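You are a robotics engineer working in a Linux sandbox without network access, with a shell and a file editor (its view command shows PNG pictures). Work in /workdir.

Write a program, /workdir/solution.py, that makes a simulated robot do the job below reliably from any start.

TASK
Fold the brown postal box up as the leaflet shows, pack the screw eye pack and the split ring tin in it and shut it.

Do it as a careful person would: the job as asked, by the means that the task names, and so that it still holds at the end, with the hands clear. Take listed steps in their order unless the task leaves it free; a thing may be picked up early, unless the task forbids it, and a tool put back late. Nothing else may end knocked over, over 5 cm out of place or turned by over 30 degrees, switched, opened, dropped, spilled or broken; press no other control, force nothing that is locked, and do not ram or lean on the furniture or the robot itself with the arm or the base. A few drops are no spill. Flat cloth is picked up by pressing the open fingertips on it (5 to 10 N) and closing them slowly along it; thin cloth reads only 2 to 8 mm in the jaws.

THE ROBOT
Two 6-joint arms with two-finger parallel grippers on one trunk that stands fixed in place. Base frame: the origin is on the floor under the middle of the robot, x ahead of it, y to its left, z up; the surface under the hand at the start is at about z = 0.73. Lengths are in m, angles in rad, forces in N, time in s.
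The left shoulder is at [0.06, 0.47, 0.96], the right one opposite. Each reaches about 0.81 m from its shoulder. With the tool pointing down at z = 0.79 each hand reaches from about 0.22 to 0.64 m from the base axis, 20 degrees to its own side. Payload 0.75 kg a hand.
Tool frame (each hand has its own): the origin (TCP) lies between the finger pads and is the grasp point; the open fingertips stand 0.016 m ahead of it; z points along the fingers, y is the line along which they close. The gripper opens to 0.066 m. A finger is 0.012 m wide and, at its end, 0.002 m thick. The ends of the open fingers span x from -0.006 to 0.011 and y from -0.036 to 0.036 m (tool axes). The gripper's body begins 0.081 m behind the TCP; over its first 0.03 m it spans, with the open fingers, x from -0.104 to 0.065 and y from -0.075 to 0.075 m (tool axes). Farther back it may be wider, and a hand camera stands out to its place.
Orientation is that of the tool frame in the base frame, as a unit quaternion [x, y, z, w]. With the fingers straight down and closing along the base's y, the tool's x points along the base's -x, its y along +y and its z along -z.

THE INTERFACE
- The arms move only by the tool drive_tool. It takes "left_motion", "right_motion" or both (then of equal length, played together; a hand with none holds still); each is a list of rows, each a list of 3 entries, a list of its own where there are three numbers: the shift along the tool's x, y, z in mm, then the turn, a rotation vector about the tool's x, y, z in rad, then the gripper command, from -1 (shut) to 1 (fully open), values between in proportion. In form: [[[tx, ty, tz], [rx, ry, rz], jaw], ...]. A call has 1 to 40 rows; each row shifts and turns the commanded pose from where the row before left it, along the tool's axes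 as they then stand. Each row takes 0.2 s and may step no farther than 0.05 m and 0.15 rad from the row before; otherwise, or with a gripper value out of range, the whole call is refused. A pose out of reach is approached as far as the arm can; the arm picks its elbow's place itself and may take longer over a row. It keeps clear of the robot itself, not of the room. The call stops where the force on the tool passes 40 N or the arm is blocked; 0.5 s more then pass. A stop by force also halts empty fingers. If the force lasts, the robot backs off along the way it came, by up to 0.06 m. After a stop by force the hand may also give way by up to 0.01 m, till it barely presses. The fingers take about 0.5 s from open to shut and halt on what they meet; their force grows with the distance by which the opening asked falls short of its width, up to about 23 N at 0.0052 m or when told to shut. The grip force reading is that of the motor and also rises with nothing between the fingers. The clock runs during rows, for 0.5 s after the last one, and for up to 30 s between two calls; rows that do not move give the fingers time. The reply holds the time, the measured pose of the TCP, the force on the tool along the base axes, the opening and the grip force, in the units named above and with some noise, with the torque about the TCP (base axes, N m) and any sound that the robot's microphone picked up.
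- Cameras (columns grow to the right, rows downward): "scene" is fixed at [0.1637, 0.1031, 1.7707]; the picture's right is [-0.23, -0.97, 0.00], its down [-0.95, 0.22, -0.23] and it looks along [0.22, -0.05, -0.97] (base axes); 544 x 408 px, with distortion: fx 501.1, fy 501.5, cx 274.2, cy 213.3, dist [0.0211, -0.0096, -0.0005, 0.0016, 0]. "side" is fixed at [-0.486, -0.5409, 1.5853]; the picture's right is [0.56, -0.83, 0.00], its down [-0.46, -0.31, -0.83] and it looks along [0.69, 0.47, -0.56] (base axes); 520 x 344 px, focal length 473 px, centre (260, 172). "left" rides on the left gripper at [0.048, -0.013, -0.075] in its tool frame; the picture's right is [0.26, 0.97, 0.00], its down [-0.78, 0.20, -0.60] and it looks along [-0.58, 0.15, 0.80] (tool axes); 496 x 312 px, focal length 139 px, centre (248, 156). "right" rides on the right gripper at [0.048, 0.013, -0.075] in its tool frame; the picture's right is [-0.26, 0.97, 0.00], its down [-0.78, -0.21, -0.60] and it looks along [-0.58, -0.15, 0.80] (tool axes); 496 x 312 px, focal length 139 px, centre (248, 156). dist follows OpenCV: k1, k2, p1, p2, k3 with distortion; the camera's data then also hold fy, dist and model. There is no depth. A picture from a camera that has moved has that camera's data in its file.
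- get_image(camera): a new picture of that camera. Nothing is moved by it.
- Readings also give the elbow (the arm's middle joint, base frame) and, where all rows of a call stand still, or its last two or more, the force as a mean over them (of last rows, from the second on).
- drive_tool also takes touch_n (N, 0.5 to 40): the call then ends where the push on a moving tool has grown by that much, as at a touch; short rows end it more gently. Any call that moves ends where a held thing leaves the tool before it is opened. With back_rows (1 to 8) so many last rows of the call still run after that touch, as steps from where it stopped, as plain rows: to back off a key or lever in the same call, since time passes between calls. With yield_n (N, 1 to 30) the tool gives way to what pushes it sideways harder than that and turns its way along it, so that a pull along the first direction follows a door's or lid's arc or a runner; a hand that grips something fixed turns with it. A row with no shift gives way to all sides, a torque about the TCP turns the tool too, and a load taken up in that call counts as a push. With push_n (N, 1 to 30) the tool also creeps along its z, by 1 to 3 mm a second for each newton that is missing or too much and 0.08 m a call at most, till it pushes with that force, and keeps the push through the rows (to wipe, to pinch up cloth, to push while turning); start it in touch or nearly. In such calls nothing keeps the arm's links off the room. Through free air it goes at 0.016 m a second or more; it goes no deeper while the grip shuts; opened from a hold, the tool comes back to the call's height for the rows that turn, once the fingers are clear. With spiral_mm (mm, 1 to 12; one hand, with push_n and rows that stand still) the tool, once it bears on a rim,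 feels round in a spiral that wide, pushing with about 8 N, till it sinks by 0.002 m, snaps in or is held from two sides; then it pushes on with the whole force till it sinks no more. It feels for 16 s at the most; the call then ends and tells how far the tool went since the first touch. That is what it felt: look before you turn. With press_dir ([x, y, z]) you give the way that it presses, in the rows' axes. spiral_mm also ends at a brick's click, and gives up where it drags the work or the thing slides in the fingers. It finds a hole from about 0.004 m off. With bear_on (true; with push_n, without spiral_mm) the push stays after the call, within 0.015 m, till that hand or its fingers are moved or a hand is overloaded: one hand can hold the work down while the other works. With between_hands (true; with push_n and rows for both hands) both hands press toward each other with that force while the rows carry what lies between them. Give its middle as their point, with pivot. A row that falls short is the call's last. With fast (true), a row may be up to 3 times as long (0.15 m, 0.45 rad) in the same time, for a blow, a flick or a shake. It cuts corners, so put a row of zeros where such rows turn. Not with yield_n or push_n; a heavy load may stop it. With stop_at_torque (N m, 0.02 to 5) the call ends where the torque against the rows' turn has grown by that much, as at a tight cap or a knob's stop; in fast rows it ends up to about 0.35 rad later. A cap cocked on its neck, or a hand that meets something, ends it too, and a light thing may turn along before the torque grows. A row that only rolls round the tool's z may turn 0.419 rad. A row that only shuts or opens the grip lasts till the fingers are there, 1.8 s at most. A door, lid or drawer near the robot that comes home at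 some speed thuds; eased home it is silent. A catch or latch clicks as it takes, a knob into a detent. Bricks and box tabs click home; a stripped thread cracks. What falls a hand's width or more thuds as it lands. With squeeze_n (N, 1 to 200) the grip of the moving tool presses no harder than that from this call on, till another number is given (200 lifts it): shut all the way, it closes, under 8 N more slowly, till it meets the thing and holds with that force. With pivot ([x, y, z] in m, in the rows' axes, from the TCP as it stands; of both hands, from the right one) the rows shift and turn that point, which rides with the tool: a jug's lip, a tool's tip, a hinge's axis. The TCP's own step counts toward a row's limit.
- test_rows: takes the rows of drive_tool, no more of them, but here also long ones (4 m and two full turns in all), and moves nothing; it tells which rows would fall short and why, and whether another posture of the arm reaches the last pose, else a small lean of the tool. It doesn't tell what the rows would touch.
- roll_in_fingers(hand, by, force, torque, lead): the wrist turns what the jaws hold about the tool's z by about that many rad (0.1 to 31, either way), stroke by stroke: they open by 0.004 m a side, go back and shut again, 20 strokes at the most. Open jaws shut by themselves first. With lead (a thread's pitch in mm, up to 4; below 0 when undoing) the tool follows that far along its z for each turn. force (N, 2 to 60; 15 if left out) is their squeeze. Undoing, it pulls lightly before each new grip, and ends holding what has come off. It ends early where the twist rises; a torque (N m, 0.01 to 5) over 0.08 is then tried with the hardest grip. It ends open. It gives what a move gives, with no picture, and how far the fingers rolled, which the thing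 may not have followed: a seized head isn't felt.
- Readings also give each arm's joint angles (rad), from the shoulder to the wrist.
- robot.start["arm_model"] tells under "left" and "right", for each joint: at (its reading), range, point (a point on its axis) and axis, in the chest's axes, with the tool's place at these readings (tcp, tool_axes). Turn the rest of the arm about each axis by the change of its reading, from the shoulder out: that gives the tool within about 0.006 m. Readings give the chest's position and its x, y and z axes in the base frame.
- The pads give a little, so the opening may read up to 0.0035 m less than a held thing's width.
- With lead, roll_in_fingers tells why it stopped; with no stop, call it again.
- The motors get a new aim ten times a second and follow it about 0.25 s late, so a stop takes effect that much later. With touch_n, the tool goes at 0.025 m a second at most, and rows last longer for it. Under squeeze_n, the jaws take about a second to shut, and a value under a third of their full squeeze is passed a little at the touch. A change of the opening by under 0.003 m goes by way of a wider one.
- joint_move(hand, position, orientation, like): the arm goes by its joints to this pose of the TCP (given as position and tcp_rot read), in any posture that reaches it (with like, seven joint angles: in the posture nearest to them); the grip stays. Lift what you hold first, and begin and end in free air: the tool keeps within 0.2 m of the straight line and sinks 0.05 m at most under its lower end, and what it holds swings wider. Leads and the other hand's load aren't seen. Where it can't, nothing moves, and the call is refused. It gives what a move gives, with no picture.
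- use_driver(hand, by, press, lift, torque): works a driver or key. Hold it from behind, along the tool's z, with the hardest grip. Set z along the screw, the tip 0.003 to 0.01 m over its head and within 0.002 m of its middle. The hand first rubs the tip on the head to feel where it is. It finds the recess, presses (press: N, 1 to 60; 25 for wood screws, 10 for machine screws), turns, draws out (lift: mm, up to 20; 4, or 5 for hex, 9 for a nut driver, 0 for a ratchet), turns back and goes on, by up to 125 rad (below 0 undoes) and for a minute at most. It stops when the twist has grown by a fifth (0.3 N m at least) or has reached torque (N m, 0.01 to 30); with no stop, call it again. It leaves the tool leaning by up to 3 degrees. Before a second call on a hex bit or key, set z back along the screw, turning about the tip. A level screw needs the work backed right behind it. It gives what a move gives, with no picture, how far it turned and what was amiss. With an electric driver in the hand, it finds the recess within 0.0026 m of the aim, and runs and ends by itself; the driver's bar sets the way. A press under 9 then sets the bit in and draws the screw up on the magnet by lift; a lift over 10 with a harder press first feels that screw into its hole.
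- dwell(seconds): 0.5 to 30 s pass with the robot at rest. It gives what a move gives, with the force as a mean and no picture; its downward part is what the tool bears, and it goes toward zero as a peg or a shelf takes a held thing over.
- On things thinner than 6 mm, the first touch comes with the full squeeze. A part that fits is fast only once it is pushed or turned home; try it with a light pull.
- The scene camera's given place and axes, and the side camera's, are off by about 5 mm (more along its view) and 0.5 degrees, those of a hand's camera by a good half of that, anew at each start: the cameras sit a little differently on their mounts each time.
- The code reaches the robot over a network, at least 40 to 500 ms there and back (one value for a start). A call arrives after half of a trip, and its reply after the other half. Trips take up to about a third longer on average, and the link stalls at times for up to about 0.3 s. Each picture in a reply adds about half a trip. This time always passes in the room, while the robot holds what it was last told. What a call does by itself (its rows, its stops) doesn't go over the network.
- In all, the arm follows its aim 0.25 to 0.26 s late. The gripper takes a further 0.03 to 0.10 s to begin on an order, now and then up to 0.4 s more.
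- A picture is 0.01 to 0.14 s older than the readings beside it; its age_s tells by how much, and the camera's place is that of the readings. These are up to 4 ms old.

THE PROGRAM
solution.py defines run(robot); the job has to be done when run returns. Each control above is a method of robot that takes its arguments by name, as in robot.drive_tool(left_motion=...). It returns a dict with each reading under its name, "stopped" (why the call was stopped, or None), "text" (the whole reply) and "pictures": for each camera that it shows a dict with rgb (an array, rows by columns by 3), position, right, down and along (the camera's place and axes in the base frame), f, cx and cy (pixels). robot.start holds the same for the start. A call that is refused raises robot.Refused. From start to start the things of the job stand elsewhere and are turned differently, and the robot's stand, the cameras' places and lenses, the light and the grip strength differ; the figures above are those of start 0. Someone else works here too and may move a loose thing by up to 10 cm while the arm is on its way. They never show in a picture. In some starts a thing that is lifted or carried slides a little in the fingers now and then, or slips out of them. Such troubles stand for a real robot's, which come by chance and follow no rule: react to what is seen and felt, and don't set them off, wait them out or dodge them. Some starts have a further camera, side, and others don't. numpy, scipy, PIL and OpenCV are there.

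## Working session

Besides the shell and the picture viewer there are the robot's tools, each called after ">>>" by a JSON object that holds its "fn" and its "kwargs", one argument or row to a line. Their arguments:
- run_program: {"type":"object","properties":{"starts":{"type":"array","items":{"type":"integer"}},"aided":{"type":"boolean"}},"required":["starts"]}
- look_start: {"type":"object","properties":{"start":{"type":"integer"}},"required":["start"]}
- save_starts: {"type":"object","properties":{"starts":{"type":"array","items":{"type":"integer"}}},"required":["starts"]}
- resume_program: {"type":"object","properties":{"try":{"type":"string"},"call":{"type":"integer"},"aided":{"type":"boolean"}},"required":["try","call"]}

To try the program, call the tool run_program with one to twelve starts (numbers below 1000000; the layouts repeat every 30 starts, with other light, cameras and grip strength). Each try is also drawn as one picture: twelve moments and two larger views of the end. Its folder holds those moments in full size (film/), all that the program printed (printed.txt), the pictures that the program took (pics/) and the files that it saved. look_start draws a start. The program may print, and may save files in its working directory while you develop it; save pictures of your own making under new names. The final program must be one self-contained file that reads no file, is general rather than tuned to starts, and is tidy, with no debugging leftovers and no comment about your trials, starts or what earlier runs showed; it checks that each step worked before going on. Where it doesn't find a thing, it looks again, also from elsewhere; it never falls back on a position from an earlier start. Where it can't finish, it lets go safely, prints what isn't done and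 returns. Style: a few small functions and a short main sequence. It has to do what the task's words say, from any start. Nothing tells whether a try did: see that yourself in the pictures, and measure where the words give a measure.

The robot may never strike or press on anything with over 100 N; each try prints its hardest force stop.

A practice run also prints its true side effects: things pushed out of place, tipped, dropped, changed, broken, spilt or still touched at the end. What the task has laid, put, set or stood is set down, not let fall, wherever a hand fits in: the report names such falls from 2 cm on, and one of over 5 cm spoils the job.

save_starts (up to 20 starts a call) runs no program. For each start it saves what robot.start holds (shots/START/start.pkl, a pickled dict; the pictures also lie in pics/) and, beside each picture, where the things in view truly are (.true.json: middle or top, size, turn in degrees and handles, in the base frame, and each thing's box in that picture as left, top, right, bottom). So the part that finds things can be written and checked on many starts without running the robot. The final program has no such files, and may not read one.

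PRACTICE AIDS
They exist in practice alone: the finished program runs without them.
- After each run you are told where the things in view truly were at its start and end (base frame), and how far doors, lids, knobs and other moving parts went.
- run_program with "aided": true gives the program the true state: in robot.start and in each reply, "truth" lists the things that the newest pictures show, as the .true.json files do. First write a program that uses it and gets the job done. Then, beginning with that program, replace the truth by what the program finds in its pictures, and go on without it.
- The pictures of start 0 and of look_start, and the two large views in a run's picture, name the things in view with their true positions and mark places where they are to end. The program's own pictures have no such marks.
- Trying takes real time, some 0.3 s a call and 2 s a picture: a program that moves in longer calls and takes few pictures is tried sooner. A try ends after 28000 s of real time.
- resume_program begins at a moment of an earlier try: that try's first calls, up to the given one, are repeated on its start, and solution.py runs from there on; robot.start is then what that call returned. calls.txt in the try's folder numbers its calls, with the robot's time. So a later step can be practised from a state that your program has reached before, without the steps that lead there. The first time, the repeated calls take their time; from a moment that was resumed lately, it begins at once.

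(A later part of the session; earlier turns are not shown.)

>>> {"fn": "run_program", "kwargs": {
  "starts": [61,62,64,67,69,70,72,73,75,76,79,88],
  "aided": true
}}

```text
start 61: the program ran to its end; ended at 1140 s after 495 calls; force stops 0; side effects: none; picture: runs/070_start61/film.png
truly, at the start (base frame, m): brown postal box middle [0.377, 0.07, 0.731], turned 143.0 degrees; screw eye pack middle [0.389, 0.38, 0.738], turned 12.0 degrees; brown postal box inside top [0.376, 0.068, 0.733], turned 143.0 degrees; split ring tin middle [0.36, -0.34, 0.738], turned 138.0 degrees; brown postal box right front ear middle [0.331, 0.219, 0.731], turned to -0.0 degrees (shut 90.0, open 0.0); brown postal box front wall middle [0.435, 0.147, 0.731], turned to -0.0 degrees (shut 90.0, open 0.0); brown postal box wall top middle [0.454, 0.173, 0.731], turned to -0.0 degrees (shut 90.0, open 0.0); brown postal box inner wall middle [0.474, 0.199, 0.731], turned to -0.0 degrees (shut 90.0, open 0.0); brown postal box right side middle [0.276, 0.145, 0.731], turned to -0.0 degrees (shut 90.0, open 0.0); brown postal box left lid wing middle [0.355, -0.151, 0.731], turned to 0.0 degrees (shut 90.0, open 0.0); brown postal box lid middle [0.266, -0.08, 0.731], turned to -0.0 degrees (shut 90.0, open 0.0); brown postal box left back ear middle [0.423, -0.08, 0.731], turned to 0.0 degrees (shut 90.0, open 0.0); brown postal box back wall middle [0.32, -0.007, 0.731], turned to -0.0 degrees (shut 90.0, open 0.0); brown postal box lid flap middle [0.214, -0.15, 0.731], turned to -0.0 degrees (shut 90.0, open 0.0); brown postal box right back ear middle [0.221, 0.071, 0.731], turned to 0.0 degrees (shut 90.0, open 0.0); brown postal box left front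 ear middle [0.534, 0.069, 0.731], turned to -0.0 degrees (shut 90.0, open 0.0)
truly, at the end (base frame, m): brown postal box middle [0.365, 0.008, 0.731], turned -179.0 degrees; screw eye pack middle [0.396, 0.004, 0.741], turned -91.0 degrees; brown postal box inside top [0.365, 0.006, 0.733], turned -179.0 degrees; split ring tin middle [0.331, 0.003, 0.741], turned -153.0 degrees; brown postal box wall top middle [0.364, 0.071, 0.791], turned to 88.8 degrees (shut 90.0, open 0.0); brown postal box right front ear middle [0.297, 0.07, 0.761], turned to 89.6 degrees (shut 90.0, open 0.0); brown postal box front wall middle [0.364, 0.074, 0.761], turned to 89.5 degrees (shut 90.0, open 0.0); brown postal box inner wall middle [0.364, 0.067, 0.762], turned to 90.5 degrees (shut 90.0, open 0.0); brown postal box lid flap middle [0.364, 0.063, 0.759], turned to 84.8 degrees (shut 90.0, open 0.0); brown postal box right back ear middle [0.299, -0.057, 0.761], turned to 89.5 degrees (shut 90.0, open 0.0); brown postal box back wall middle [0.366, -0.06, 0.761], turned to 88.0 degrees (shut 90.0, open 0.0); brown postal box left front ear middle [0.431, 0.072, 0.761], turned to 89.6 degrees (shut 90.0, open 0.0); brown postal box left back ear middle [0.433, -0.055, 0.761], turned to 89.5 degrees (shut 90.0, open 0.0); brown postal box lid middle [0.365, 0.0, 0.787], turned to 95.0 degrees (shut 90.0, open 0.0); brown postal box right side middle [0.269, 0.006, 0.761], turned to 89.8 degrees (shut 90.0, open 0.0); brown postal box right lid wing middle [0.275, 0.001, 0.765], turned to 94.9 degrees (shut 90.0, open 0.0)
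truly, parts that move: brown postal box right front ear turns from 90 (shut) to 0 (open) degrees: -0 at the start, -68.5 to 155.2 on the way, 89.6 at the end; brown postal box front wall turns from 90 (shut) to 0 (open) degrees: -0 at the start, -0 to 90.4 on the way, 89.5 at the end; brown postal box wall top turns from 90 (shut) to 0 (open) degrees: -0 at the start, -0.1 to 98 on the way, 88.8 at the end; brown postal box inner wall turns from 90 (shut) to 0 (open) degrees: -0 at the start, -0 to 103.7 on the way, 90.5 at the end; brown postal box right side turns from 90 (shut) to 0 (open) degrees: -0 at the start, -0 to 158.3 on the way, 89.8 at the end; brown postal box left lid wing turns from 90 (shut) to 0 (open) degrees: 0 at the start, 0 to 166.8 on the way, 96.1 at the end; brown postal box lid turns from 90 (shut) to 0 (open) degrees: -0 at the start, -0.2 to 95.1 on the way, 95 at the end; brown postal box left back ear turns from 90 (shut) to 0 (open) degrees: 0 at the start, -70.2 to 153.7 on the way, 89.5 at the end
done

start 62: the program ran to its end; ended at 1004 s after 468 calls; force stops 0; side effects: none; picture: runs/070_start62/film.png
truly, at the start (base frame, m): brown postal box middle [0.422, 0.004, 0.731], turned -169.0 degrees; screw eye pack middle [0.512, 0.302, 0.738], turned 114.0 degrees; brown postal box inside top [0.422, 0.002, 0.733], turned -169.0 degrees; split ring tin middle [0.316, -0.342, 0.738], turned -164.0 degrees; brown postal box inner wall middle [0.39, 0.162, 0.731], turned to -0.0 degrees (shut 90.0, open 0.0); brown postal box wall top middle [0.397, 0.13, 0.731], turned to -0.0 degrees (shut 90.0, open 0.0); brown postal box right front ear middle [0.28, 0.07, 0.731], turned to -0.0 degrees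 (shut 90.0, open 0.0); brown postal box front wall middle [0.403, 0.098, 0.731], turned to -0.0 degrees (shut 90.0, open 0.0); brown postal box right back ear middle [0.317, -0.112, 0.731], turned to 0.0 degrees (shut 90.0, open 0.0); brown postal box right side middle [0.298, -0.021, 0.731], turned to -0.0 degrees (shut 90.0, open 0.0); brown postal box right lid wing middle [0.348, -0.205, 0.731], turned to 0.0 degrees (shut 90.0, open 0.0); brown postal box left front ear middle [0.527, 0.119, 0.731], turned to -0.0 degrees (shut 90.0, open 0.0); brown postal box back wall middle [0.441, -0.091, 0.731], turned to -0.0 degrees (shut 90.0, open 0.0); brown postal box lid middle [0.459, -0.18, 0.731], turned to -0.0 degrees (shut 90.0, open 0.0); brown postal box left side middle [0.546, 0.028, 0.731], turned to -0.0 degrees (shut 90.0, open 0.0); brown postal box lid flap middle [0.476, -0.265, 0.731], turned to -0.0 degrees (shut 90.0, open 0.0)
truly, at the end (base frame, m): brown postal box middle [0.365, 0.005, 0.731], turned -179.0 degrees; screw eye pack middle [0.396, 0.002, 0.741], turned 90.0 degrees; brown postal box inside top [0.365, 0.003, 0.733], turned -179.0 degrees; split ring tin middle [0.33, 0.0, 0.741], turned -99.0 degrees; brown postal box wall top middle [0.364, 0.068, 0.791], turned to 89.0 degrees (shut 90.0, open 0.0); brown postal box front wall middle [0.364, 0.071, 0.761], turned to 89.5 degrees (shut 90.0, open 0.0); brown postal box right front ear middle [0.297, 0.067, 0.761], turned to 89.6 degrees (shut 90.0, open 0.0); brown postal box inner wall middle [0.364, 0.064, 0.762], turned to 90.3 degrees (shut 90.0, open 0.0); brown postal box lid flap middle [0.364, 0.06, 0.759], turned to 84.8 degrees (shut 90.0, open 0.0); brown postal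 box right back ear middle [0.299, -0.06, 0.761], turned to 89.5 degrees (shut 90.0, open 0.0); brown postal box back wall middle [0.366, -0.063, 0.761], turned to 88.0 degrees (shut 90.0, open 0.0); brown postal box left front ear middle [0.431, 0.069, 0.761], turned to 89.6 degrees (shut 90.0, open 0.0); brown postal box left back ear middle [0.433, -0.058, 0.761], turned to 89.5 degrees (shut 90.0, open 0.0); brown postal box lid middle [0.365, -0.002, 0.787], turned to 95.0 degrees (shut 90.0, open 0.0); brown postal box right side middle [0.269, 0.003, 0.761], turned to 89.9 degrees (shut 90.0, open 0.0); brown postal box right lid wing middle [0.275, -0.002, 0.765], turned to 94.0 degrees (shut 90.0, open 0.0)
truly, parts that move: brown postal box inner wall turns from 90 (shut) to 0 (open) degrees: -0 at the start, -0 to 104.3 on the way, 90.3 at the end; brown postal box wall top turns from 90 (shut) to 0 (open) degrees: -0 at the start, -0.1 to 97.9 on the way, 89 at the end; brown postal box right front ear turns from 90 (shut) to 0 (open) degrees: -0 at the start, -69.1 to 155.7 on the way, 89.6 at the end; brown postal box front wall turns from 90 (shut) to 0 (open) degrees: -0 at the start, -0 to 90.4 on the way, 89.5 at the end; brown postal box right back ear turns from 90 (shut) to 0 (open) degrees: 0 at the start, -69.1 to 157.7 on the way, 89.5 at the end; brown postal box right side turns from 90 (shut) to 0 (open) degrees: -0 at the start, -0 to 158.5 on the way, 89.9 at the end; brown postal box right lid wing turns from 90 (shut) to 0 (open) degrees: 0 at the start, 0 to 168.8 on the way, 94 at the end; brown postal box left front ear turns from 90 (shut) to 0 (open) degrees: -0 at the start, -32.8 to 152.6 on the way, 89.6 at the end
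done

start 64: the program ran to its end; ended at 943 s after 449 calls; force stops 0; side effects: none; picture: runs/070_start64/film.png
truly, at the start (base frame, m): brown postal box middle [0.376, 0.018, 0.731], turned 156.0 degrees; screw eye pack middle [0.29, 0.317, 0.738], turned 154.0 degrees; brown postal box inside top [0.376, 0.016, 0.733], turned 156.0 degrees; split ring tin middle [0.355, -0.351, 0.738], turned 132.0 degrees; brown postal box back wall middle [0.336, -0.07, 0.731], turned to -0.0 degrees (shut 90.0, open 0.0); brown postal box wall top middle [0.43, 0.135, 0.731], turned to -0.0 degrees (shut 90.0, open 0.0); brown postal box lid middle [0.299, -0.153, 0.731], turned to -0.0 degrees (shut 90.0, open 0.0); brown postal box front wall middle [0.416, 0.105, 0.731], turned to -0.0 degrees (shut 90.0, open 0.0); brown postal box inner wall middle [0.443, 0.165, 0.731], turned to -0.0 degrees (shut 90.0, open 0.0); brown postal box right front ear middle [0.3, 0.154, 0.731], turned to -0.0 degrees (shut 90.0, open 0.0); brown postal box left lid wing middle [0.401, -0.203, 0.731], turned to 0.0 degrees (shut 90.0, open 0.0); brown postal box left back ear middle [0.453, -0.119, 0.731], turned to 0.0 degrees (shut 90.0, open 0.0); brown postal box right lid wing middle [0.194, -0.109, 0.731], turned to 0.0 degrees (shut 90.0, open 0.0); brown postal box lid flap middle [0.263, -0.232, 0.731], turned to -0.0 degrees (shut 90.0, open 0.0); brown postal box right back ear middle [0.223, -0.015, 0.731], turned to 0.0 degrees (shut 90.0, open 0.0); brown postal box right side middle [0.261, 0.07, 0.731], turned to -0.0 degrees (shut 90.0, open 0.0)
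truly, at the end (base frame, m): brown postal box middle [0.362, 0.007, 0.731], turned -178.0 degrees; screw eye pack middle [0.421, 0.482, 0.738], turned -176.0 degrees; brown postal box inside top [0.362, 0.006, 0.733], turned -178.0 degrees; split ring tin middle [0.418, -0.48, 0.738], turned 109.0 degrees; brown postal box lid flap middle [0.369, -0.252, 0.754], turned to 63.5 degrees (shut 90.0, open 0.0); brown postal box right lid wing middle [0.277, -0.185, 0.753], turned to 95.4 degrees (shut 90.0, open 0.0); brown postal box lid middle [0.367, -0.18, 0.732], turned to -0.0 degrees (shut 90.0, open 0.0); brown postal box left lid wing middle [0.457, -0.181, 0.753], turned to 97.1 degrees (shut 90.0, open 0.0); brown postal box wall top middle [0.361, 0.071, 0.79], turned to 90.5 degrees (shut 90.0, open 0.0); brown postal box front wall middle [0.361, 0.074, 0.761], turned to 89.5 degrees (shut 90.0, open 0.0); brown postal box right front ear middle [0.294, 0.069, 0.761], turned to 89.6 degrees (shut 90.0, open 0.0); brown postal box back wall middle [0.365, -0.089, 0.732], turned to 0.0 degrees (shut 90.0, open 0.0); brown postal box inner wall middle [0.361, 0.067, 0.761], turned to 88.8 degrees (shut 90.0, open 0.0); brown postal box right back ear middle [0.297, -0.06, 0.761], turned to 85.7 degrees (shut 90.0, open 0.0); brown postal box left front ear middle [0.428, 0.073, 0.761], turned to 89.6 degrees (shut 90.0, open 0.0); brown postal box left back ear middle [0.431, -0.055, 0.761], turned to 87.3 degrees (shut 90.0, open 0.0)
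truly, parts that move: brown postal box back wall turns from 90 (shut) to 0 (open) degrees: -0 at the start, -0.9 to 0.2 on the way, 0 at the end; brown postal box wall top turns from 90 (shut) to 0 (open) degrees: -0 at the start, -0.2 to 97.6 on the way, 90.5 at the end; brown postal box lid turns from 90 (shut) to 0 (open) degrees: -0 at the start, -0.3 to 0.1 on the way, -0 at the end; brown postal box front wall turns from 90 (shut) to 0 (open) degrees: -0 at the start, -0 to 90.4 on the way, 89.5 at the end; brown postal box inner wall turns from 90 (shut) to 0 (open) degrees: -0 at the start, -0.1 to 110 on the way, 88.8 at the end; brown postal box right front ear turns from 90 (shut) to 0 (open) degrees: -0 at the start, -69.6 to 155.7 on the way, 89.6 at the end; brown postal box left lid wing turns from 90 (shut) to 0 (open) degrees: 0 at the start, 0 to 166.9 on the way, 97.1 at the end; brown postal box left back ear turns from 90 (shut) to 0 (open) degrees: 0 at the start, -63.9 to 154.4 on the way, 87.3 at the end
failed at 12 a hand cannot reach [651. -49. 835.]

start 67: the program ran to its end; ended at 579 s after 298 calls; force stops 0; side effects: none; picture: runs/070_start67/film.png
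truly, at the start (base frame, m): brown postal box middle [0.466, 0.082, 0.731], turned 153.0 degrees; screw eye pack middle [0.556, 0.329, 0.738], turned -127.0 degrees; brown postal box inside top [0.465, 0.081, 0.733], turned 153.0 degrees; split ring tin middle [0.505, -0.369, 0.738], turned -57.0 degrees; brown postal box lid flap middle [0.344, -0.163, 0.731], turned to -0.0 degrees (shut 90.0, open 0.0); brown postal box lid middle [0.382, -0.086, 0.731], turned to -0.0 degrees (shut 90.0, open 0.0); brown postal box right lid wing middle [0.279, -0.038, 0.731], turned to 0.0 degrees (shut 90.0, open 0.0); brown postal box right side middle [0.353, 0.138, 0.731], turned to -0.0 degrees (shut 90.0, open 0.0); brown postal box back wall middle [0.423, -0.004, 0.731], turned to -0.0 degrees (shut 90.0, open 0.0); brown postal box left lid wing middle [0.483, -0.139, 0.731], turned to 0.0 degrees (shut 90.0, open 0.0); brown postal box right back ear middle [0.312, 0.055, 0.731], turned to 0.0 degrees (shut 90.0, open 0.0); brown postal box right front ear middle [0.394, 0.221, 0.731], turned to -0.0 degrees (shut 90.0, open 0.0); brown postal box left back ear middle [0.537, -0.057, 0.731], turned to 0.0 degrees (shut 90.0, open 0.0); brown postal box front wall middle [0.509, 0.168, 0.731], turned to -0.0 degrees (shut 90.0, open 0.0); brown postal box wall top middle [0.523, 0.198, 0.731], turned to -0.0 degrees (shut 90.0, open 0.0); brown postal box inner wall middle [0.538, 0.227, 0.731], turned to -0.0 degrees (shut 90.0, open 0.0)
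truly, at the end (base frame, m): brown postal box middle [0.391, 0.013, 0.731], turned 178.0 degrees; screw eye pack middle [0.428, 0.478, 0.738], turned -179.0 degrees; brown postal box inside top [0.391, 0.011, 0.733], turned 178.0 degrees; split ring tin middle [0.413, -0.48, 0.738], turned -71.0 degrees; brown postal box lid flap middle [0.38, -0.26, 0.732], turned to 0.1 degrees (shut 90.0, open 0.0); brown postal box right lid wing middle [0.27, -0.172, 0.732], turned to 0.1 degrees (shut 90.0, open 0.0); brown postal box lid middle [0.384, -0.174, 0.732], turned to -0.1 degrees (shut 90.0, open 0.0); brown postal box wall top middle [0.394, 0.077, 0.791], turned to 80.2 degrees (shut 90.0, open 0.0); brown postal box right front ear middle [0.327, 0.079, 0.761], turned to 89.6 degrees (shut 90.0, open 0.0); brown postal box front wall middle [0.394, 0.08, 0.761], turned to 89.6 degrees (shut 90.0, open 0.0); brown postal box left lid wing middle [0.497, -0.182, 0.732], turned to 0.2 degrees (shut 90.0, open 0.0); brown postal box inner wall middle [0.394, 0.073, 0.763], turned to 99.0 degrees (shut 90.0, open 0.0); brown postal box back wall middle [0.387, -0.083, 0.732], turned to 0.1 degrees (shut 90.0, open 0.0); brown postal box right back ear middle [0.322, -0.049, 0.761], turned to 85.6 degrees (shut 90.0, open 0.0); brown postal box left front ear middle [0.461, 0.074, 0.761], turned to 89.6 degrees (shut 90.0, open 0.0); brown postal box right side middle [0.295, 0.017, 0.761], turned to 90.0 degrees (shut 90.0, open 0.0)
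truly, parts that move: brown postal box lid flap turns from 90 (shut) to 0 (open) degrees: -0 at the start, -0 to 0.1 on the way, 0.1 at the end; brown postal box lid turns from 90 (shut) to 0 (open) degrees: -0 at the start, -0.3 to -0 on the way, -0.1 at the end; brown postal box right lid wing turns from 90 (shut) to 0 (open) degrees: 0 at the start, 0 to 0.2 on the way, 0.1 at the end; brown postal box right side turns from 90 (shut) to 0 (open) degrees: -0 at the start, -0 to 158 on the way, 90 at the end; brown postal box back wall turns from 90 (shut) to 0 (open) degrees: -0 at the start, -0 to 0.2 on the way, 0.1 at the end; brown postal box left lid wing turns from 90 (shut) to 0 (open) degrees: 0 at the start, 0 to 0.2 on the way, 0.2 at the end; brown postal box right back ear turns from 90 (shut) to 0 (open) degrees: 0 at the start, -66.7 to 154.3 on the way, 85.6 at the end; brown postal box right front ear turns from 90 (shut) to 0 (open) degrees: -0 at the start, -66.8 to 155.8 on the way, 89.6 at the end
failed at 7 the wall top stands at 26 degrees

start 69: the program ran to its end; ended at 1105 s after 525 calls; force stops 0; side effects: none; picture: runs/070_start69/film.png
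truly, at the start (base frame, m): brown postal box middle [0.456, 0.118, 0.731], turned 165.0 degrees; screw eye pack middle [0.575, 0.368, 0.738], turned 87.0 degrees; brown postal box inside top [0.455, 0.117, 0.733], turned 165.0 degrees; split ring tin middle [0.418, -0.326, 0.738], turned 156.0 degrees; brown postal box inner wall middle [0.497, 0.274, 0.731], turned to 0.0 degrees (shut 90.0, open 0.0); brown postal box wall top middle [0.489, 0.243, 0.731], turned to 0.0 degrees (shut 90.0, open 0.0); brown postal box front wall middle [0.48, 0.211, 0.731], turned to -0.0 degrees (shut 90.0, open 0.0); brown postal box right front ear middle [0.358, 0.24, 0.731], turned to -0.0 degrees (shut 90.0, open 0.0); brown postal box right lid wing middle [0.297, -0.036, 0.731], turned to 0.0 degrees (shut 90.0, open 0.0); brown postal box lid flap middle [0.385, -0.146, 0.731], turned to -0.0 degrees (shut 90.0, open 0.0); brown postal box lid middle [0.407, -0.063, 0.731], turned to -0.0 degrees (shut 90.0, open 0.0); brown postal box right back ear middle [0.31, 0.061, 0.731], turned to 0.0 degrees (shut 90.0, open 0.0); brown postal box left front ear middle [0.601, 0.175, 0.731], turned to -0.0 degrees (shut 90.0, open 0.0); brown postal box right side middle [0.334, 0.151, 0.731], turned to -0.0 degrees (shut 90.0, open 0.0); brown postal box back wall middle [0.431, 0.025, 0.731], turned to -0.0 degrees (shut 90.0, open 0.0); brown postal box left side middle [0.577, 0.086, 0.731], turned to -0.0 degrees (shut 90.0, open 0.0)
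truly, at the end (base frame, m): brown postal box middle [0.364, 0.005, 0.731], turned -179.0 degrees; screw eye pack middle [0.394, 0.004, 0.741], turned 89.0 degrees; brown postal box inside top [0.364, 0.004, 0.733], turned -179.0 degrees; split ring tin middle [0.329, -0.003, 0.741], turned -134.0 degrees; brown postal box wall top middle [0.363, 0.069, 0.791], turned to 90.3 degrees (shut 90.0, open 0.0); brown postal box front wall middle [0.363, 0.072, 0.761], turned to 89.5 degrees (shut 90.0, open 0.0); brown postal box right front ear middle [0.296, 0.067, 0.761], turned to 89.6 degrees (shut 90.0, open 0.0); brown postal box inner wall middle [0.363, 0.065, 0.761], turned to 89.0 degrees (shut 90.0, open 0.0); brown postal box right back ear middle [0.299, -0.06, 0.761], turned to 89.5 degrees (shut 90.0, open 0.0); brown postal box back wall middle [0.366, -0.062, 0.761], turned to 88.0 degrees (shut 90.0, open 0.0); brown postal box lid flap middle [0.363, 0.06, 0.759], turned to 84.8 degrees (shut 90.0, open 0.0); brown postal box left front ear middle [0.43, 0.07, 0.761], turned to 89.6 degrees (shut 90.0, open 0.0); brown postal box left back ear middle [0.433, -0.057, 0.761], turned to 89.5 degrees (shut 90.0, open 0.0); brown postal box lid middle [0.364, -0.002, 0.787], turned to 95.0 degrees (shut 90.0, open 0.0); brown postal box right lid wing middle [0.274, -0.002, 0.765], turned to 94.3 degrees (shut 90.0, open 0.0); brown postal box right side middle [0.268, 0.003, 0.761], turned to 89.8 degrees (shut 90.0, open 0.0)
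truly, parts that move: brown postal box inner wall turns from 90 (shut) to 0 (open) degrees: 0 at the start, 0 to 103.9 on the way, 89 at the end; brown postal box wall top turns from 90 (shut) to 0 (open) degrees: 0 at the start, -0.1 to 98 on the way, 90.3 at the end; brown postal box front wall turns from 90 (shut) to 0 (open) degrees: -0 at the start, -0 to 90.4 on the way, 89.5 at the end; brown postal box right front ear turns from 90 (shut) to 0 (open) degrees: -0 at the start, -63.6 to 155.4 on the way, 89.6 at the end; brown postal box right lid wing turns from 90 (shut) to 0 (open) degrees: 0 at the start, 0 to 168 on the way, 94.3 at the end; brown postal box lid flap turns from 90 (shut) to 0 (open) degrees: -0 at the start, -0 to 116.4 on the way, 84.8 at the end; brown postal box lid turns from 90 (shut) to 0 (open) degrees: -0 at the start, -0.3 to 95 on the way, 95 at the end; brown postal box right back ear turns from 90 (shut) to 0 (open) degrees: 0 at the start, -63.6 to 156.6 on the way, 89.5 at the end
done

start 70: the program ran to its end; ended at 961 s after 476 calls; force stops 0; side effects: none; picture: runs/070_start70/film.png
truly, at the start (base frame, m): brown postal box middle [0.409, 0.073, 0.731], turned 163.0 degrees; screw eye pack middle [0.305, 0.428, 0.738], turned 178.0 degrees; brown postal box inside top [0.409, 0.071, 0.733], turned 163.0 degrees; split ring tin middle [0.472, -0.349, 0.738], turned -176.0 degrees; brown postal box right lid wing middle [0.246, -0.077, 0.731], turned to 0.0 degrees (shut 90.0, open 0.0); brown postal box right front ear middle [0.315, 0.198, 0.731], turned to -0.0 degrees (shut 90.0, open 0.0); brown postal box lid middle [0.356, -0.107, 0.731], turned to -0.0 degrees (shut 90.0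, open 0.0); brown postal box right back ear middle [0.262, 0.02, 0.731], turned to 0.0 degrees (shut 90.0, open 0.0); brown postal box wall top middle [0.446, 0.197, 0.731], turned to -0.0 degrees (shut 90.0, open 0.0); brown postal box inner wall middle [0.455, 0.228, 0.731], turned to -0.0 degrees (shut 90.0, open 0.0); brown postal box front wall middle [0.437, 0.165, 0.731], turned to -0.0 degrees (shut 90.0, open 0.0); brown postal box back wall middle [0.382, -0.019, 0.731], turned to -0.0 degrees (shut 90.0, open 0.0); brown postal box lid flap middle [0.331, -0.189, 0.731], turned to -0.0 degrees (shut 90.0, open 0.0); brown postal box right side middle [0.288, 0.109, 0.731], turned to -0.0 degrees (shut 90.0, open 0.0); brown postal box left lid wing middle [0.464, -0.142, 0.731], turned to 0.0 degrees (shut 90.0, open 0.0); brown postal box left front ear middle [0.556, 0.126, 0.731], turned to -0.0 degrees (shut 90.0, open 0.0)
truly, at the end (base frame, m): brown postal box middle [0.36, 0.001, 0.731], turned -179.0 degrees; screw eye pack middle [0.393, -0.002, 0.741], turned 92.0 degrees; brown postal box inside top [0.36, -0.001, 0.733], turned -179.0 degrees; split ring tin middle [0.328, -0.009, 0.741], turned -102.0 degrees; brown postal box wall top middle [0.359, 0.064, 0.791], turned to 89.7 degrees (shut 90.0, open 0.0); brown postal box front wall middle [0.359, 0.068, 0.761], turned to 89.5 degrees (shut 90.0, open 0.0); brown postal box right front ear middle [0.292, 0.063, 0.761], turned to 89.6 degrees (shut 90.0, open 0.0); brown postal box inner wall middle [0.359, 0.061, 0.761], turned to 89.6 degrees (shut 90.0, open 0.0); brown postal box right back ear middle [0.294, -0.063, 0.761], turned to 89.5 degrees (shut 90.0, open 0.0); brown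 postal box back wall middle [0.361, -0.067, 0.761], turned to 88.0 degrees (shut 90.0, open 0.0); brown postal box lid flap middle [0.359, 0.056, 0.759], turned to 84.8 degrees (shut 90.0, open 0.0); brown postal box left front ear middle [0.427, 0.065, 0.761], turned to 89.6 degrees (shut 90.0, open 0.0); brown postal box left back ear middle [0.428, -0.062, 0.761], turned to 89.5 degrees (shut 90.0, open 0.0); brown postal box lid middle [0.36, -0.006, 0.787], turned to 95.0 degrees (shut 90.0, open 0.0); brown postal box right lid wing middle [0.27, -0.005, 0.765], turned to 93.6 degrees (shut 90.0, open 0.0); brown postal box right side middle [0.264, 0.0, 0.761], turned to 89.9 degrees (shut 90.0, open 0.0)
truly, parts that move: brown postal box right lid wing turns from 90 (shut) to 0 (open) degrees: 0 at the start, 0 to 166.4 on the way, 93.6 at the end; brown postal box right front ear turns from 90 (shut) to 0 (open) degrees: -0 at the start, -70.4 to 156.1 on the way, 89.6 at the end; brown postal box lid turns from 90 (shut) to 0 (open) degrees: -0 at the start, -0.3 to 95 on the way, 95 at the end; brown postal box right back ear turns from 90 (shut) to 0 (open) degrees: 0 at the start, -70.4 to 154.9 on the way, 89.5 at the end; brown postal box wall top turns from 90 (shut) to 0 (open) degrees: -0 at the start, -0.1 to 97.9 on the way, 89.7 at the end; brown postal box inner wall turns from 90 (shut) to 0 (open) degrees: -0 at the start, -0 to 109.8 on the way, 89.6 at the end; brown postal box front wall turns from 90 (shut) to 0 (open) degrees: -0 at the start, -0.1 to 90.4 on the way, 89.5 at the end; brown postal box back wall turns from 90 (shut) to 0 (open) degrees: -0 at the start, -0.1 to 90.4 on the way, 88 at the end
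done

start 72: the program ran to its end; ended at 1054 s after 506 calls; force stops 0; side effects: none; picture: runs/070_start72/film.png
truly, at the start (base frame, m): brown postal box middle [0.355, 0.042, 0.731], turned 156.0 degrees; screw eye pack middle [0.463, 0.329, 0.738], turned -134.0 degrees; brown postal box inside top [0.354, 0.041, 0.733], turned 156.0 degrees; split ring tin middle [0.54, -0.373, 0.738], turned 176.0 degrees; brown postal box lid middle [0.278, -0.129, 0.731], turned to -0.0 degrees (shut 90.0, open 0.0); brown postal box back wall middle [0.315, -0.046, 0.731], turned to -0.0 degrees (shut 90.0, open 0.0); brown postal box left lid wing middle [0.381, -0.178, 0.731], turned to 0.0 degrees (shut 90.0, open 0.0); brown postal box left back ear middle [0.432, -0.094, 0.731], turned to 0.0 degrees (shut 90.0, open 0.0); brown postal box lid flap middle [0.243, -0.208, 0.731], turned to -0.0 degrees (shut 90.0, open 0.0); brown postal box inner wall middle [0.42, 0.19, 0.731], turned to -0.0 degrees (shut 90.0, open 0.0); brown postal box wall top middle [0.407, 0.16, 0.731], turned to -0.0 degrees (shut 90.0, open 0.0); brown postal box right lid wing middle [0.173, -0.086, 0.731], turned to 0.0 degrees (shut 90.0, open 0.0); brown postal box front wall middle [0.394, 0.13, 0.731], turned to -0.0 degrees (shut 90.0, open 0.0); brown postal box right front ear middle [0.277, 0.178, 0.731], turned to -0.0 degrees (shut 90.0, open 0.0); brown postal box left side middle [0.47, -0.009, 0.731], turned to -0.0 degrees (shut 90.0, open 0.0); brown postal box right back ear middle [0.202, 0.009, 0.731], turned to 0.0 degrees (shut 90.0, open 0.0)
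truly, at the end (base frame, m): brown postal box middle [0.365, 0.0, 0.731], turned -179.0 degrees; screw eye pack middle [0.394, -0.003, 0.741], turned 90.0 degrees; brown postal box inside top [0.365, -0.002, 0.733], turned -179.0 degrees; split ring tin middle [0.33, -0.011, 0.741], turned -103.0 degrees; brown postal box wall top middle [0.363, 0.063, 0.791], turned to 89.3 degrees (shut 90.0, open 0.0); brown postal box back wall middle [0.366, -0.068, 0.761], turned to 88.0 degrees (shut 90.0, open 0.0); brown postal box front wall middle [0.363, 0.066, 0.761], turned to 89.5 degrees (shut 90.0, open 0.0); brown postal box right front ear middle [0.297, 0.061, 0.76], turned to 89.6 degrees (shut 90.0, open 0.0); brown postal box inner wall middle [0.363, 0.059, 0.762], turned to 90.0 degrees (shut 90.0, open 0.0); brown postal box lid flap middle [0.363, 0.055, 0.759], turned to 84.8 degrees (shut 90.0, open 0.0); brown postal box left back ear middle [0.433, -0.062, 0.761], turned to 89.5 degrees (shut 90.0, open 0.0); brown postal box left front ear middle [0.43, 0.065, 0.761], turned to 89.6 degrees (shut 90.0, open 0.0); brown postal box lid middle [0.365, -0.007, 0.787], turned to 95.0 degrees (shut 90.0, open 0.0); brown postal box right side middle [0.269, -0.003, 0.761], turned to 91.0 degrees (shut 90.0, open 0.0); brown postal box left lid wing middle [0.454, -0.003, 0.765], turned to 97.3 degrees (shut 90.0, open 0.0); brown postal box left side middle [0.461, 0.002, 0.761], turned to 89.8 degrees (shut 90.0, open 0.0)
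truly, parts that move: brown postal box lid turns from 90 (shut) to 0 (open) degrees: -0 at the start, -0.3 to 95 on the way, 95 at the end; brown postal box back wall turns from 90 (shut) to 0 (open) degrees: -0 at the start, -0.1 to 90.4 on the way, 88 at the end; brown postal box left lid wing turns from 90 (shut) to 0 (open) degrees: 0 at the start, 0 to 168.1 on the way, 97.3 at the end; brown postal box left back ear turns from 90 (shut) to 0 (open) degrees: 0 at the start, -32.7 to 150.2 on the way, 89.5 at the end; brown postal box lid flap turns from 90 (shut) to 0 (open) degrees: -0 at the start, -0 to 114.1 on the way, 84.8 at the end; brown postal box inner wall turns from 90 (shut) to 0 (open) degrees: -0 at the start, -0 to 109.3 on the way, 90 at the end; brown postal box wall top turns from 90 (shut) to 0 (open) degrees: -0 at the start, -0.1 to 98.1 on the way, 89.3 at the end; brown postal box right lid wing turns from 90 (shut) to 0 (open) degrees: 0 at the start, 0 to 167.4 on the way, 94.9 at the end
done

start 73: the program ran to its end; ended at 1160 s after 502 calls; force stops 0; side effects: none; picture: runs/070_start73/film.png
truly, at the start (base frame, m): brown postal box middle [0.408, 0.139, 0.731], turned 149.0 degrees; screw eye pack middle [0.413, 0.425, 0.738], turned 171.0 degrees; brown postal box inside top [0.407, 0.138, 0.733], turned 149.0 degrees; split ring tin middle [0.419, -0.308, 0.738], turned 171.0 degrees; brown postal box lid middle [0.312, -0.022, 0.731], turned to -0.0 degrees (shut 90.0, open 0.0); brown postal box left lid wing middle [0.409, -0.083, 0.731], turned to 0.0 degrees (shut 90.0, open 0.0); brown postal box lid flap middle [0.268, -0.097, 0.731], turned to -0.0 degrees (shut 90.0, open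 0.0); brown postal box back wall middle [0.359, 0.056, 0.731], turned to -0.0 degrees (shut 90.0, open 0.0); brown postal box left back ear middle [0.469, -0.005, 0.731], turned to 0.0 degrees (shut 90.0, open 0.0); brown postal box right front ear middle [0.346, 0.283, 0.731], turned to -0.0 degrees (shut 90.0, open 0.0); brown postal box front wall middle [0.457, 0.222, 0.731], turned to -0.0 degrees (shut 90.0, open 0.0); brown postal box wall top middle [0.473, 0.25, 0.731], turned to -0.0 degrees (shut 90.0, open 0.0); brown postal box right lid wing middle [0.213, 0.033, 0.731], turned to 0.0 degrees (shut 90.0, open 0.0); brown postal box right side middle [0.299, 0.203, 0.731], turned to -0.0 degrees (shut 90.0, open 0.0); brown postal box inner wall middle [0.49, 0.278, 0.731], turned to -0.0 degrees (shut 90.0, open 0.0); brown postal box right back ear middle [0.252, 0.123, 0.731], turned to 0.0 degrees (shut 90.0, open 0.0)
truly, at the end (base frame, m): brown postal box middle [0.363, -0.004, 0.731], turned -180.0 degrees; screw eye pack middle [0.393, -0.006, 0.741], turned 90.0 degrees; brown postal box inside top [0.363, -0.005, 0.733], turned -180.0 degrees; split ring tin middle [0.329, -0.011, 0.741], turned -122.0 degrees; brown postal box wall top middle [0.362, 0.06, 0.791], turned to 89.4 degrees (shut 90.0, open 0.0); brown postal box back wall middle [0.363, -0.071, 0.761], turned to 88.0 degrees (shut 90.0, open 0.0); brown postal box right back ear middle [0.296, -0.068, 0.761], turned to 89.5 degrees (shut 90.0, open 0.0); brown postal box front wall middle [0.362, 0.063, 0.761], turned to 89.5 degrees (shut 90.0, open 0.0); brown postal box right front ear middle [0.295, 0.059, 0.761], turned to 89.6 degrees (shut 90.0, open 0.0); brown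 postal box inner wall middle [0.362, 0.056, 0.762], turned to 89.9 degrees (shut 90.0, open 0.0); brown postal box lid flap middle [0.362, 0.051, 0.759], turned to 84.8 degrees (shut 90.0, open 0.0); brown postal box left back ear middle [0.43, -0.067, 0.761], turned to 89.5 degrees (shut 90.0, open 0.0); brown postal box left front ear middle [0.429, 0.06, 0.761], turned to 89.6 degrees (shut 90.0, open 0.0); brown postal box lid middle [0.363, -0.011, 0.787], turned to 95.0 degrees (shut 90.0, open 0.0); brown postal box right lid wing middle [0.273, -0.009, 0.766], turned to 95.0 degrees (shut 90.0, open 0.0); brown postal box right side middle [0.266, -0.004, 0.761], turned to 90.1 degrees (shut 90.0, open 0.0)
truly, parts that move: brown postal box lid turns from 90 (shut) to 0 (open) degrees: -0 at the start, -0.3 to 95 on the way, 95 at the end; brown postal box left lid wing turns from 90 (shut) to 0 (open) degrees: 0 at the start, 0 to 166.9 on the way, 97.5 at the end; brown postal box lid flap turns from 90 (shut) to 0 (open) degrees: -0 at the start, -0 to 114 on the way, 84.8 at the end; brown postal box back wall turns from 90 (shut) to 0 (open) degrees: -0 at the start, -0.3 to 90.4 on the way, 88 at the end; brown postal box left back ear turns from 90 (shut) to 0 (open) degrees: 0 at the start, -74.1 to 155.1 on the way, 89.5 at the end; brown postal box right front ear turns from 90 (shut) to 0 (open) degrees: -0 at the start, -71 to 155.7 on the way, 89.6 at the end; brown postal box front wall turns from 90 (shut) to 0 (open) degrees: -0 at the start, -0 to 90.4 on the way, 89.5 at the end; brown postal box wall top turns from 90 (shut) to 0 (open) degrees: -0 at the start, -0.1 to 96.8 on the way, 89.4 at the end
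done

start 75: the program ran to its end; ended at 897 s after 446 calls; force stops 0; side effects: none; picture: runs/070_start75/film.png
truly, at the start (base frame, m): brown postal box middle [0.296, 0.157, 0.731], turned -158.0 degrees; screw eye pack middle [0.447, 0.468, 0.738], turned 174.0 degrees; brown postal box inside top [0.297, 0.156, 0.733], turned -158.0 degrees; split ring tin middle [0.457, -0.283, 0.738], turned 106.0 degrees; brown postal box lid middle [0.367, -0.016, 0.731], turned to -0.0 degrees (shut 90.0, open 0.0); brown postal box lid flap middle [0.399, -0.096, 0.731], turned to -0.0 degrees (shut 90.0, open 0.0); brown postal box right lid wing middle [0.263, -0.062, 0.731], turned to 0.0 degrees (shut 90.0, open 0.0); brown postal box back wall middle [0.332, 0.068, 0.731], turned to -0.0 degrees (shut 90.0, open 0.0); brown postal box left front ear middle [0.378, 0.291, 0.731], turned to -0.0 degrees (shut 90.0, open 0.0); brown postal box left lid wing middle [0.473, 0.024, 0.731], turned to 0.0 degrees (shut 90.0, open 0.0); brown postal box right back ear middle [0.214, 0.024, 0.731], turned to 0.0 degrees (shut 90.0, open 0.0); brown postal box wall top middle [0.247, 0.277, 0.731], turned to -0.0 degrees (shut 90.0, open 0.0); brown postal box inner wall middle [0.235, 0.307, 0.731], turned to -0.0 degrees (shut 90.0, open 0.0); brown postal box front wall middle [0.26, 0.246, 0.731], turned to -0.0 degrees (shut 90.0, open 0.0); brown postal box left side middle [0.413, 0.205, 0.731], turned to -0.0 degrees (shut 90.0, open 0.0); brown postal box left back ear middle [0.448, 0.119, 0.731], turned to 0.0 degrees (shut 90.0, open 0.0)
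truly, at the end (base frame, m): brown postal box middle [0.368, 0.008, 0.731], turned -178.0 degrees; screw eye pack middle [0.398, 0.004, 0.741], turned 92.0 degrees; brown postal box inside top [0.368, 0.006, 0.733], turned -178.0 degrees; split ring tin middle [0.334, 0.0, 0.741], turned 172.0 degrees; brown postal box wall top middle [0.366, 0.072, 0.791], turned to 89.5 degrees (shut 90.0, open 0.0); brown postal box front wall middle [0.366, 0.075, 0.761], turned to 89.5 degrees (shut 90.0, open 0.0); brown postal box inner wall middle [0.366, 0.068, 0.761], turned to 89.8 degrees (shut 90.0, open 0.0); brown postal box right back ear middle [0.303, -0.058, 0.761], turned to 89.5 degrees (shut 90.0, open 0.0); brown postal box lid flap middle [0.366, 0.063, 0.759], turned to 84.8 degrees (shut 90.0, open 0.0); brown postal box back wall middle [0.371, -0.059, 0.761], turned to 88.0 degrees (shut 90.0, open 0.0); brown postal box left front ear middle [0.433, 0.074, 0.761], turned to 89.6 degrees (shut 90.0, open 0.0); brown postal box left back ear middle [0.437, -0.053, 0.761], turned to 89.5 degrees (shut 90.0, open 0.0); brown postal box lid middle [0.368, 0.001, 0.787], turned to 95.0 degrees (shut 90.0, open 0.0); brown postal box right side middle [0.272, 0.005, 0.761], turned to 89.9 degrees (shut 90.0, open 0.0); brown postal box right lid wing middle [0.278, 0.0, 0.765], turned to 94.5 degrees (shut 90.0, open 0.0); brown postal box left side middle [0.465, 0.012, 0.761], turned to 89.8 degrees (shut 90.0, open 0.0)
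truly, parts that move: brown postal box lid turns from 90 (shut) to 0 (open) degrees: -0 at the start, -0.2 to 95 on the way, 95 at the end; brown postal box lid flap turns from 90 (shut) to 0 (open) degrees: -0 at the start, -0 to 113.8 on the way, 84.8 at the end; brown postal box right lid wing turns from 90 (shut) to 0 (open) degrees: 0 at the start, 0 to 166.9 on the way, 94.5 at the end; brown postal box back wall turns from 90 (shut) to 0 (open) degrees: -0 at the start, -0.2 to 90.4 on the way, 88 at the end; brown postal box left front ear turns from 90 (shut) to 0 (open) degrees: -0 at the start, -34.8 to 151.5 on the way, 89.6 at the end; brown postal box left lid wing turns from 90 (shut) to 0 (open) degrees: 0 at the start, 0 to 165.5 on the way, 95.3 at the end; brown postal box right back ear turns from 90 (shut) to 0 (open) degrees: 0 at the start, -68.8 to 156.4 on the way, 89.5 at the end; brown postal box wall top turns from 90 (shut) to 0 (open) degrees: -0 at the start, -0.1 to 98 on the way, 89.5 at the end
done

start 76: the program ran to its end; ended at 1144 s after 503 calls; force stops 0; side effects: none; picture: runs/070_start76/film.png
truly, at the start (base frame, m): brown postal box middle [0.477, 0.019, 0.731], turned 176.0 degrees; screw eye pack middle [0.443, 0.464, 0.738], turned 44.0 degrees; brown postal box inside top [0.477, 0.017, 0.733], turned 176.0 degrees; split ring tin middle [0.621, -0.257, 0.738], turned -159.0 degrees; brown postal box right front ear middle [0.358, 0.12, 0.731], turned to -0.0 degrees (shut 90.0, open 0.0); brown postal box inner wall middle [0.488, 0.18, 0.731], turned to -0.0 degrees (shut 90.0, open 0.0); brown postal box wall top middle [0.486, 0.148, 0.731], turned to -0.0 degrees (shut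 90.0, open 0.0); brown postal box front wall middle [0.484, 0.115, 0.731], turned to -0.0 degrees (shut 90.0, open 0.0); brown postal box right side middle [0.351, 0.028, 0.731], turned to -0.0 degrees (shut 90.0, open 0.0); brown postal box left front ear middle [0.609, 0.103, 0.731], turned to -0.0 degrees (shut 90.0, open 0.0); brown postal box right back ear middle [0.345, -0.065, 0.731], turned to 0.0 degrees (shut 90.0, open 0.0); brown postal box back wall middle [0.471, -0.077, 0.731], turned to -0.0 degrees (shut 90.0, open 0.0); brown postal box left side middle [0.603, 0.011, 0.731], turned to -0.0 degrees (shut 90.0, open 0.0)
truly, at the end (base frame, m): brown postal box middle [0.359, -0.004, 0.731], turned -179.0 degrees; screw eye pack middle [0.39, -0.01, 0.741], turned -89.0 degrees; brown postal box inside top [0.359, -0.006, 0.733], turned -179.0 degrees; brown postal box wall top middle [0.358, 0.059, 0.791], turned to 88.4 degrees (shut 90.0, open 0.0); brown postal box right back ear middle [0.293, -0.069, 0.761], turned to 89.5 degrees (shut 90.0, open 0.0); brown postal box back wall middle [0.36, -0.072, 0.761], turned to 88.0 degrees (shut 90.0, open 0.0); brown postal box front wall middle [0.358, 0.062, 0.761], turned to 89.5 degrees (shut 90.0, open 0.0); brown postal box right front ear middle [0.291, 0.058, 0.761], turned to 89.6 degrees (shut 90.0, open 0.0); brown postal box inner wall middle [0.358, 0.055, 0.762], turned to 90.9 degrees (shut 90.0, open 0.0); brown postal box lid flap middle [0.358, 0.051, 0.759], turned to 84.8 degrees (shut 90.0, open 0.0); brown postal box left back ear middle [0.427, -0.067, 0.761], turned to 89.5 degrees (shut 90.0, open 0.0); brown postal box left front ear middle [0.425, 0.06, 0.761], turned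 to 89.6 degrees (shut 90.0, open 0.0); brown postal box lid middle [0.359, -0.011, 0.787], turned to 95.0 degrees (shut 90.0, open 0.0); brown postal box right lid wing middle [0.269, -0.011, 0.765], turned to 94.2 degrees (shut 90.0, open 0.0); brown postal box right side middle [0.262, -0.006, 0.761], turned to 89.8 degrees (shut 90.0, open 0.0); brown postal box left lid wing middle [0.448, -0.008, 0.765], turned to 96.7 degrees (shut 90.0, open 0.0)
truly, parts that move: brown postal box right front ear turns from 90 (shut) to 0 (open) degrees: -0 at the start, -65.1 to 154.4 on the way, 89.6 at the end; brown postal box inner wall turns from 90 (shut) to 0 (open) degrees: -0 at the start, -0 to 103.8 on the way, 90.9 at the end; brown postal box wall top turns from 90 (shut) to 0 (open) degrees: -0 at the start, -0.2 to 97.9 on the way, 88.4 at the end; brown postal box front wall turns from 90 (shut) to 0 (open) degrees: -0 at the start, -0.1 to 90.2 on the way, 89.5 at the end; brown postal box right side turns from 90 (shut) to 0 (open) degrees: -0 at the start, -0 to 157.1 on the way, 89.8 at the end; brown postal box left front ear turns from 90 (shut) to 0 (open) degrees: -0 at the start, -29.7 to 153 on the way, 89.6 at the end; brown postal box right back ear turns from 90 (shut) to 0 (open) degrees: 0 at the start, -65 to 155.1 on the way, 89.5 at the end; brown postal box back wall turns from 90 (shut) to 0 (open) degrees: -0 at the start, -0.1 to 90.4 on the way, 88 at the end
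done

start 79: the program ran to its end; ended at 1164 s after 512 calls; force stops 0; side effects: none; picture: runs/070_start79/film.png
truly, at the start (base frame, m): brown postal box middle [0.368, -0.052, 0.731], turned -159.0 degrees; screw eye pack middle [0.452, 0.212, 0.738], turned -67.0 degrees; brown postal box inside top [0.368, -0.054, 0.733], turned -159.0 degrees; split ring tin middle [0.489, -0.52, 0.738], turned -19.0 degrees; brown postal box wall top middle [0.322, 0.069, 0.731], turned to 0.0 degrees (shut 90.0, open 0.0); brown postal box front wall middle [0.333, 0.038, 0.731], turned to -0.0 degrees (shut 90.0, open 0.0); brown postal box inner wall middle [0.31, 0.099, 0.731], turned to 0.0 degrees (shut 90.0, open 0.0); brown postal box left front ear middle [0.452, 0.079, 0.731], turned to -0.0 degrees (shut 90.0, open 0.0); brown postal box right front ear middle [0.217, -0.011, 0.731], turned to -0.0 degrees (shut 90.0, open 0.0); brown postal box left side middle [0.486, -0.007, 0.731], turned to -0.0 degrees (shut 90.0, open 0.0); brown postal box right lid wing middle [0.33, -0.271, 0.731], turned to 0.0 degrees (shut 90.0, open 0.0); brown postal box right back ear middle [0.283, -0.184, 0.731], turned to 0.0 degrees (shut 90.0, open 0.0); brown postal box right side middle [0.25, -0.097, 0.731], turned to -0.0 degrees (shut 90.0, open 0.0); brown postal box lid middle [0.435, -0.227, 0.731], turned to -0.0 degrees (shut 90.0, open 0.0); brown postal box back wall middle [0.402, -0.142, 0.731], turned to -0.0 degrees (shut 90.0, open 0.0); brown postal box lid flap middle [0.466, -0.308, 0.731], turned to -0.0 degrees (shut 90.0, open 0.0)
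truly, at the end (base frame, m): brown postal box middle [0.361, -0.002, 0.731], turned -180.0 degrees; screw eye pack middle [0.389, -0.002, 0.741], turned -90.0 degrees; brown postal box inside top [0.361, -0.003, 0.733], turned -180.0 degrees; split ring tin middle [0.325, -0.007, 0.741], turned 80.0 degrees; brown postal box wall top middle [0.36, 0.062, 0.791], turned to 89.6 degrees (shut 90.0, open 0.0); brown postal box right back ear middle [0.294, -0.066, 0.761], turned to 89.5 degrees (shut 90.0, open 0.0); brown postal box back wall middle [0.361, -0.069, 0.761], turned to 88.0 degrees (shut 90.0, open 0.0); brown postal box front wall middle [0.36, 0.065, 0.761], turned to 89.5 degrees (shut 90.0, open 0.0); brown postal box right front ear middle [0.293, 0.061, 0.761], turned to 89.6 degrees (shut 90.0, open 0.0); brown postal box inner wall middle [0.36, 0.058, 0.761], turned to 89.7 degrees (shut 90.0, open 0.0); brown postal box lid flap middle [0.36, 0.054, 0.759], turned to 84.8 degrees (shut 90.0, open 0.0); brown postal box left back ear middle [0.428, -0.064, 0.761], turned to 89.5 degrees (shut 90.0, open 0.0); brown postal box left front ear middle [0.427, 0.062, 0.761], turned to 89.6 degrees (shut 90.0, open 0.0); brown postal box lid middle [0.361, -0.009, 0.787], turned to 95.0 degrees (shut 90.0, open 0.0); brown postal box right lid wing middle [0.27, -0.007, 0.765], turned to 93.6 degrees (shut 90.0, open 0.0); brown postal box right side middle [0.264, -0.002, 0.761], turned to 89.8 degrees (shut 90.0, open 0.0)
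truly, parts that move: brown postal box wall top turns from 90 (shut) to 0 (open) degrees: 0 at the start, -0.1 to 97.9 on the way, 89.6 at the end; brown postal box front wall turns from 90 (shut) to 0 (open) degrees: -0 at the start, -0 to 90.4 on the way, 89.5 at the end; brown postal box inner wall turns from 90 (shut) to 0 (open) degrees: 0 at the start, 0 to 104 on the way, 89.7 at the end; brown postal box left front ear turns from 90 (shut) to 0 (open) degrees: -0 at the start, -28.4 to 154 on the way, 89.6 at the end; brown postal box right front ear turns from 90 (shut) to 0 (open) degrees: -0 at the start, -70.4 to 155.1 on the way, 89.6 at the end; brown postal box left side turns from 90 (shut) to 0 (open) degrees: -0 at the start, -0 to 147.2 on the way, 89.8 at the end; brown postal box right lid wing turns from 90 (shut) to 0 (open) degrees: 0 at the start, 0 to 165.6 on the way, 93.6 at the end; brown postal box right back ear turns from 90 (shut) to 0 (open) degrees: 0 at the start, -70.3 to 156.2 on the way, 89.5 at the end
done

start 88: the program ran to its end; ended at 961 s after 481 calls; force stops 0; side effects: none; picture: runs/070_start88/film.png
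truly, at the start (base frame, m): brown postal box middle [0.433, -0.14, 0.731], turned 23.0 degrees; screw eye pack middle [0.498, 0.27, 0.738], turned 83.0 degrees; brown postal box inside top [0.432, -0.139, 0.733], turned 23.0 degrees; split ring tin middle [0.386, -0.368, 0.738], turned -101.0 degrees; brown postal box lid flap middle [0.325, 0.111, 0.731], turned to -0.0 degrees (shut 90.0, open 0.0); brown postal box lid middle [0.359, 0.032, 0.731], turned to -0.0 degrees (shut 90.0, open 0.0); brown postal box right lid wing middle [0.462, 0.08, 0.731], turned to 0.0 degrees (shut 90.0, open 0.0); brown postal box left lid wing middle [0.253, -0.01, 0.731], turned to 0.0 degrees (shut 90.0, open 0.0); brown postal box back wall middle [0.395, -0.052, 0.731], turned to -0.0 degrees (shut 90.0, open 0.0); brown postal box right back ear middle [0.512, -0.005, 0.731], turned to 0.0 degrees (shut 90.0, open 0.0); brown postal box left front ear middle [0.354, -0.275, 0.731], turned to -0.0 degrees (shut 90.0, open 0.0); brown postal box left back ear middle [0.281, -0.105, 0.731], turned to 0.0 degrees (shut 90.0, open 0.0); brown postal box inner wall middle [0.497, -0.289, 0.731], turned to 0.0 degrees (shut 90.0, open 0.0); brown postal box wall top middle [0.484, -0.259, 0.731], turned to 0.0 degrees (shut 90.0, open 0.0); brown postal box front wall middle [0.471, -0.229, 0.731], turned to -0.0 degrees (shut 90.0, open 0.0); brown postal box left side middle [0.317, -0.19, 0.731], turned to -0.0 degrees (shut 90.0, open 0.0)
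truly, at the end (base frame, m): brown postal box middle [0.358, -0.004, 0.731], turned -2.0 degrees; screw eye pack middle [0.389, 0.001, 0.741], turned 87.0 degrees; split ring tin middle [0.324, -0.002, 0.741], turned -29.0 degrees; brown postal box wall top middle [0.356, -0.067, 0.791], turned to 88.5 degrees (shut 90.0, open 0.0); brown postal box front wall middle [0.356, -0.07, 0.761], turned to 89.5 degrees (shut 90.0, open 0.0); brown postal box left front ear middle [0.289, -0.065, 0.761], turned to 89.6 degrees (shut 90.0, open 0.0); brown postal box inner wall middle [0.356, -0.063, 0.762], turned to 90.8 degrees (shut 90.0, open 0.0); brown postal box left back ear middle [0.293, 0.062, 0.761], turned to 89.5 degrees (shut 90.0, open 0.0); brown postal box back wall middle [0.36, 0.064, 0.761], turned to 88.0 degrees (shut 90.0, open 0.0); brown postal box lid flap middle [0.356, -0.059, 0.76], turned to 85.1 degrees (shut 90.0, open 0.0); brown postal box right back ear middle [0.427, 0.058, 0.761], turned to 89.5 degrees (shut 90.0, open 0.0); brown postal box lid middle [0.358, 0.003, 0.788], turned to 94.7 degrees (shut 90.0, open 0.0); brown postal box left lid wing middle [0.267, 0.004, 0.766], turned to 93.9 degrees (shut 90.0, open 0.0); brown postal box left side middle [0.261, -0.001, 0.761], turned to 89.8 degrees (shut 90.0, open 0.0); brown postal box right lid wing middle [0.448, -0.001, 0.766], turned to 95.0 degrees (shut 90.0, open 0.0); brown postal box right side middle [0.454, -0.006, 0.761], turned to 89.9 degrees (shut 90.0, open 0.0)
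truly, parts that move: brown postal box lid flap turns from 90 (shut) to 0 (open) degrees: -0 at the start, -0 to 113.5 on the way, 85.1 at the end; brown postal box lid turns from 90 (shut) to 0 (open) degrees: -0 at the start, -0.2 to 94.7 on the way, 94.7 at the end; brown postal box right lid wing turns from 90 (shut) to 0 (open) degrees: 0 at the start, 0 to 165.7 on the way, 95 at the end; brown postal box left lid wing turns from 90 (shut) to 0 (open) degrees: 0 at the start, 0 to 164.2 on the way, 93.9 at the end; brown postal box back wall turns from 90 (shut) to 0 (open) degrees: -0 at the start, -0.4 to 90.4 on the way, 88 at the end; brown postal box right back ear turns from 90 (shut) to 0 (open) degrees: 0 at the start, -74.3 to 154.6 on the way, 89.5 at the end; brown postal box left front ear turns from 90 (shut) to 0 (open) degrees: -0 at the start, -66.4 to 155.9 on the way, 89.6 at the end; brown postal box left back ear turns from 90 (shut) to 0 (open) degrees: 0 at the start, -66.4 to 154.7 on the way, 89.5 at the end
done
```

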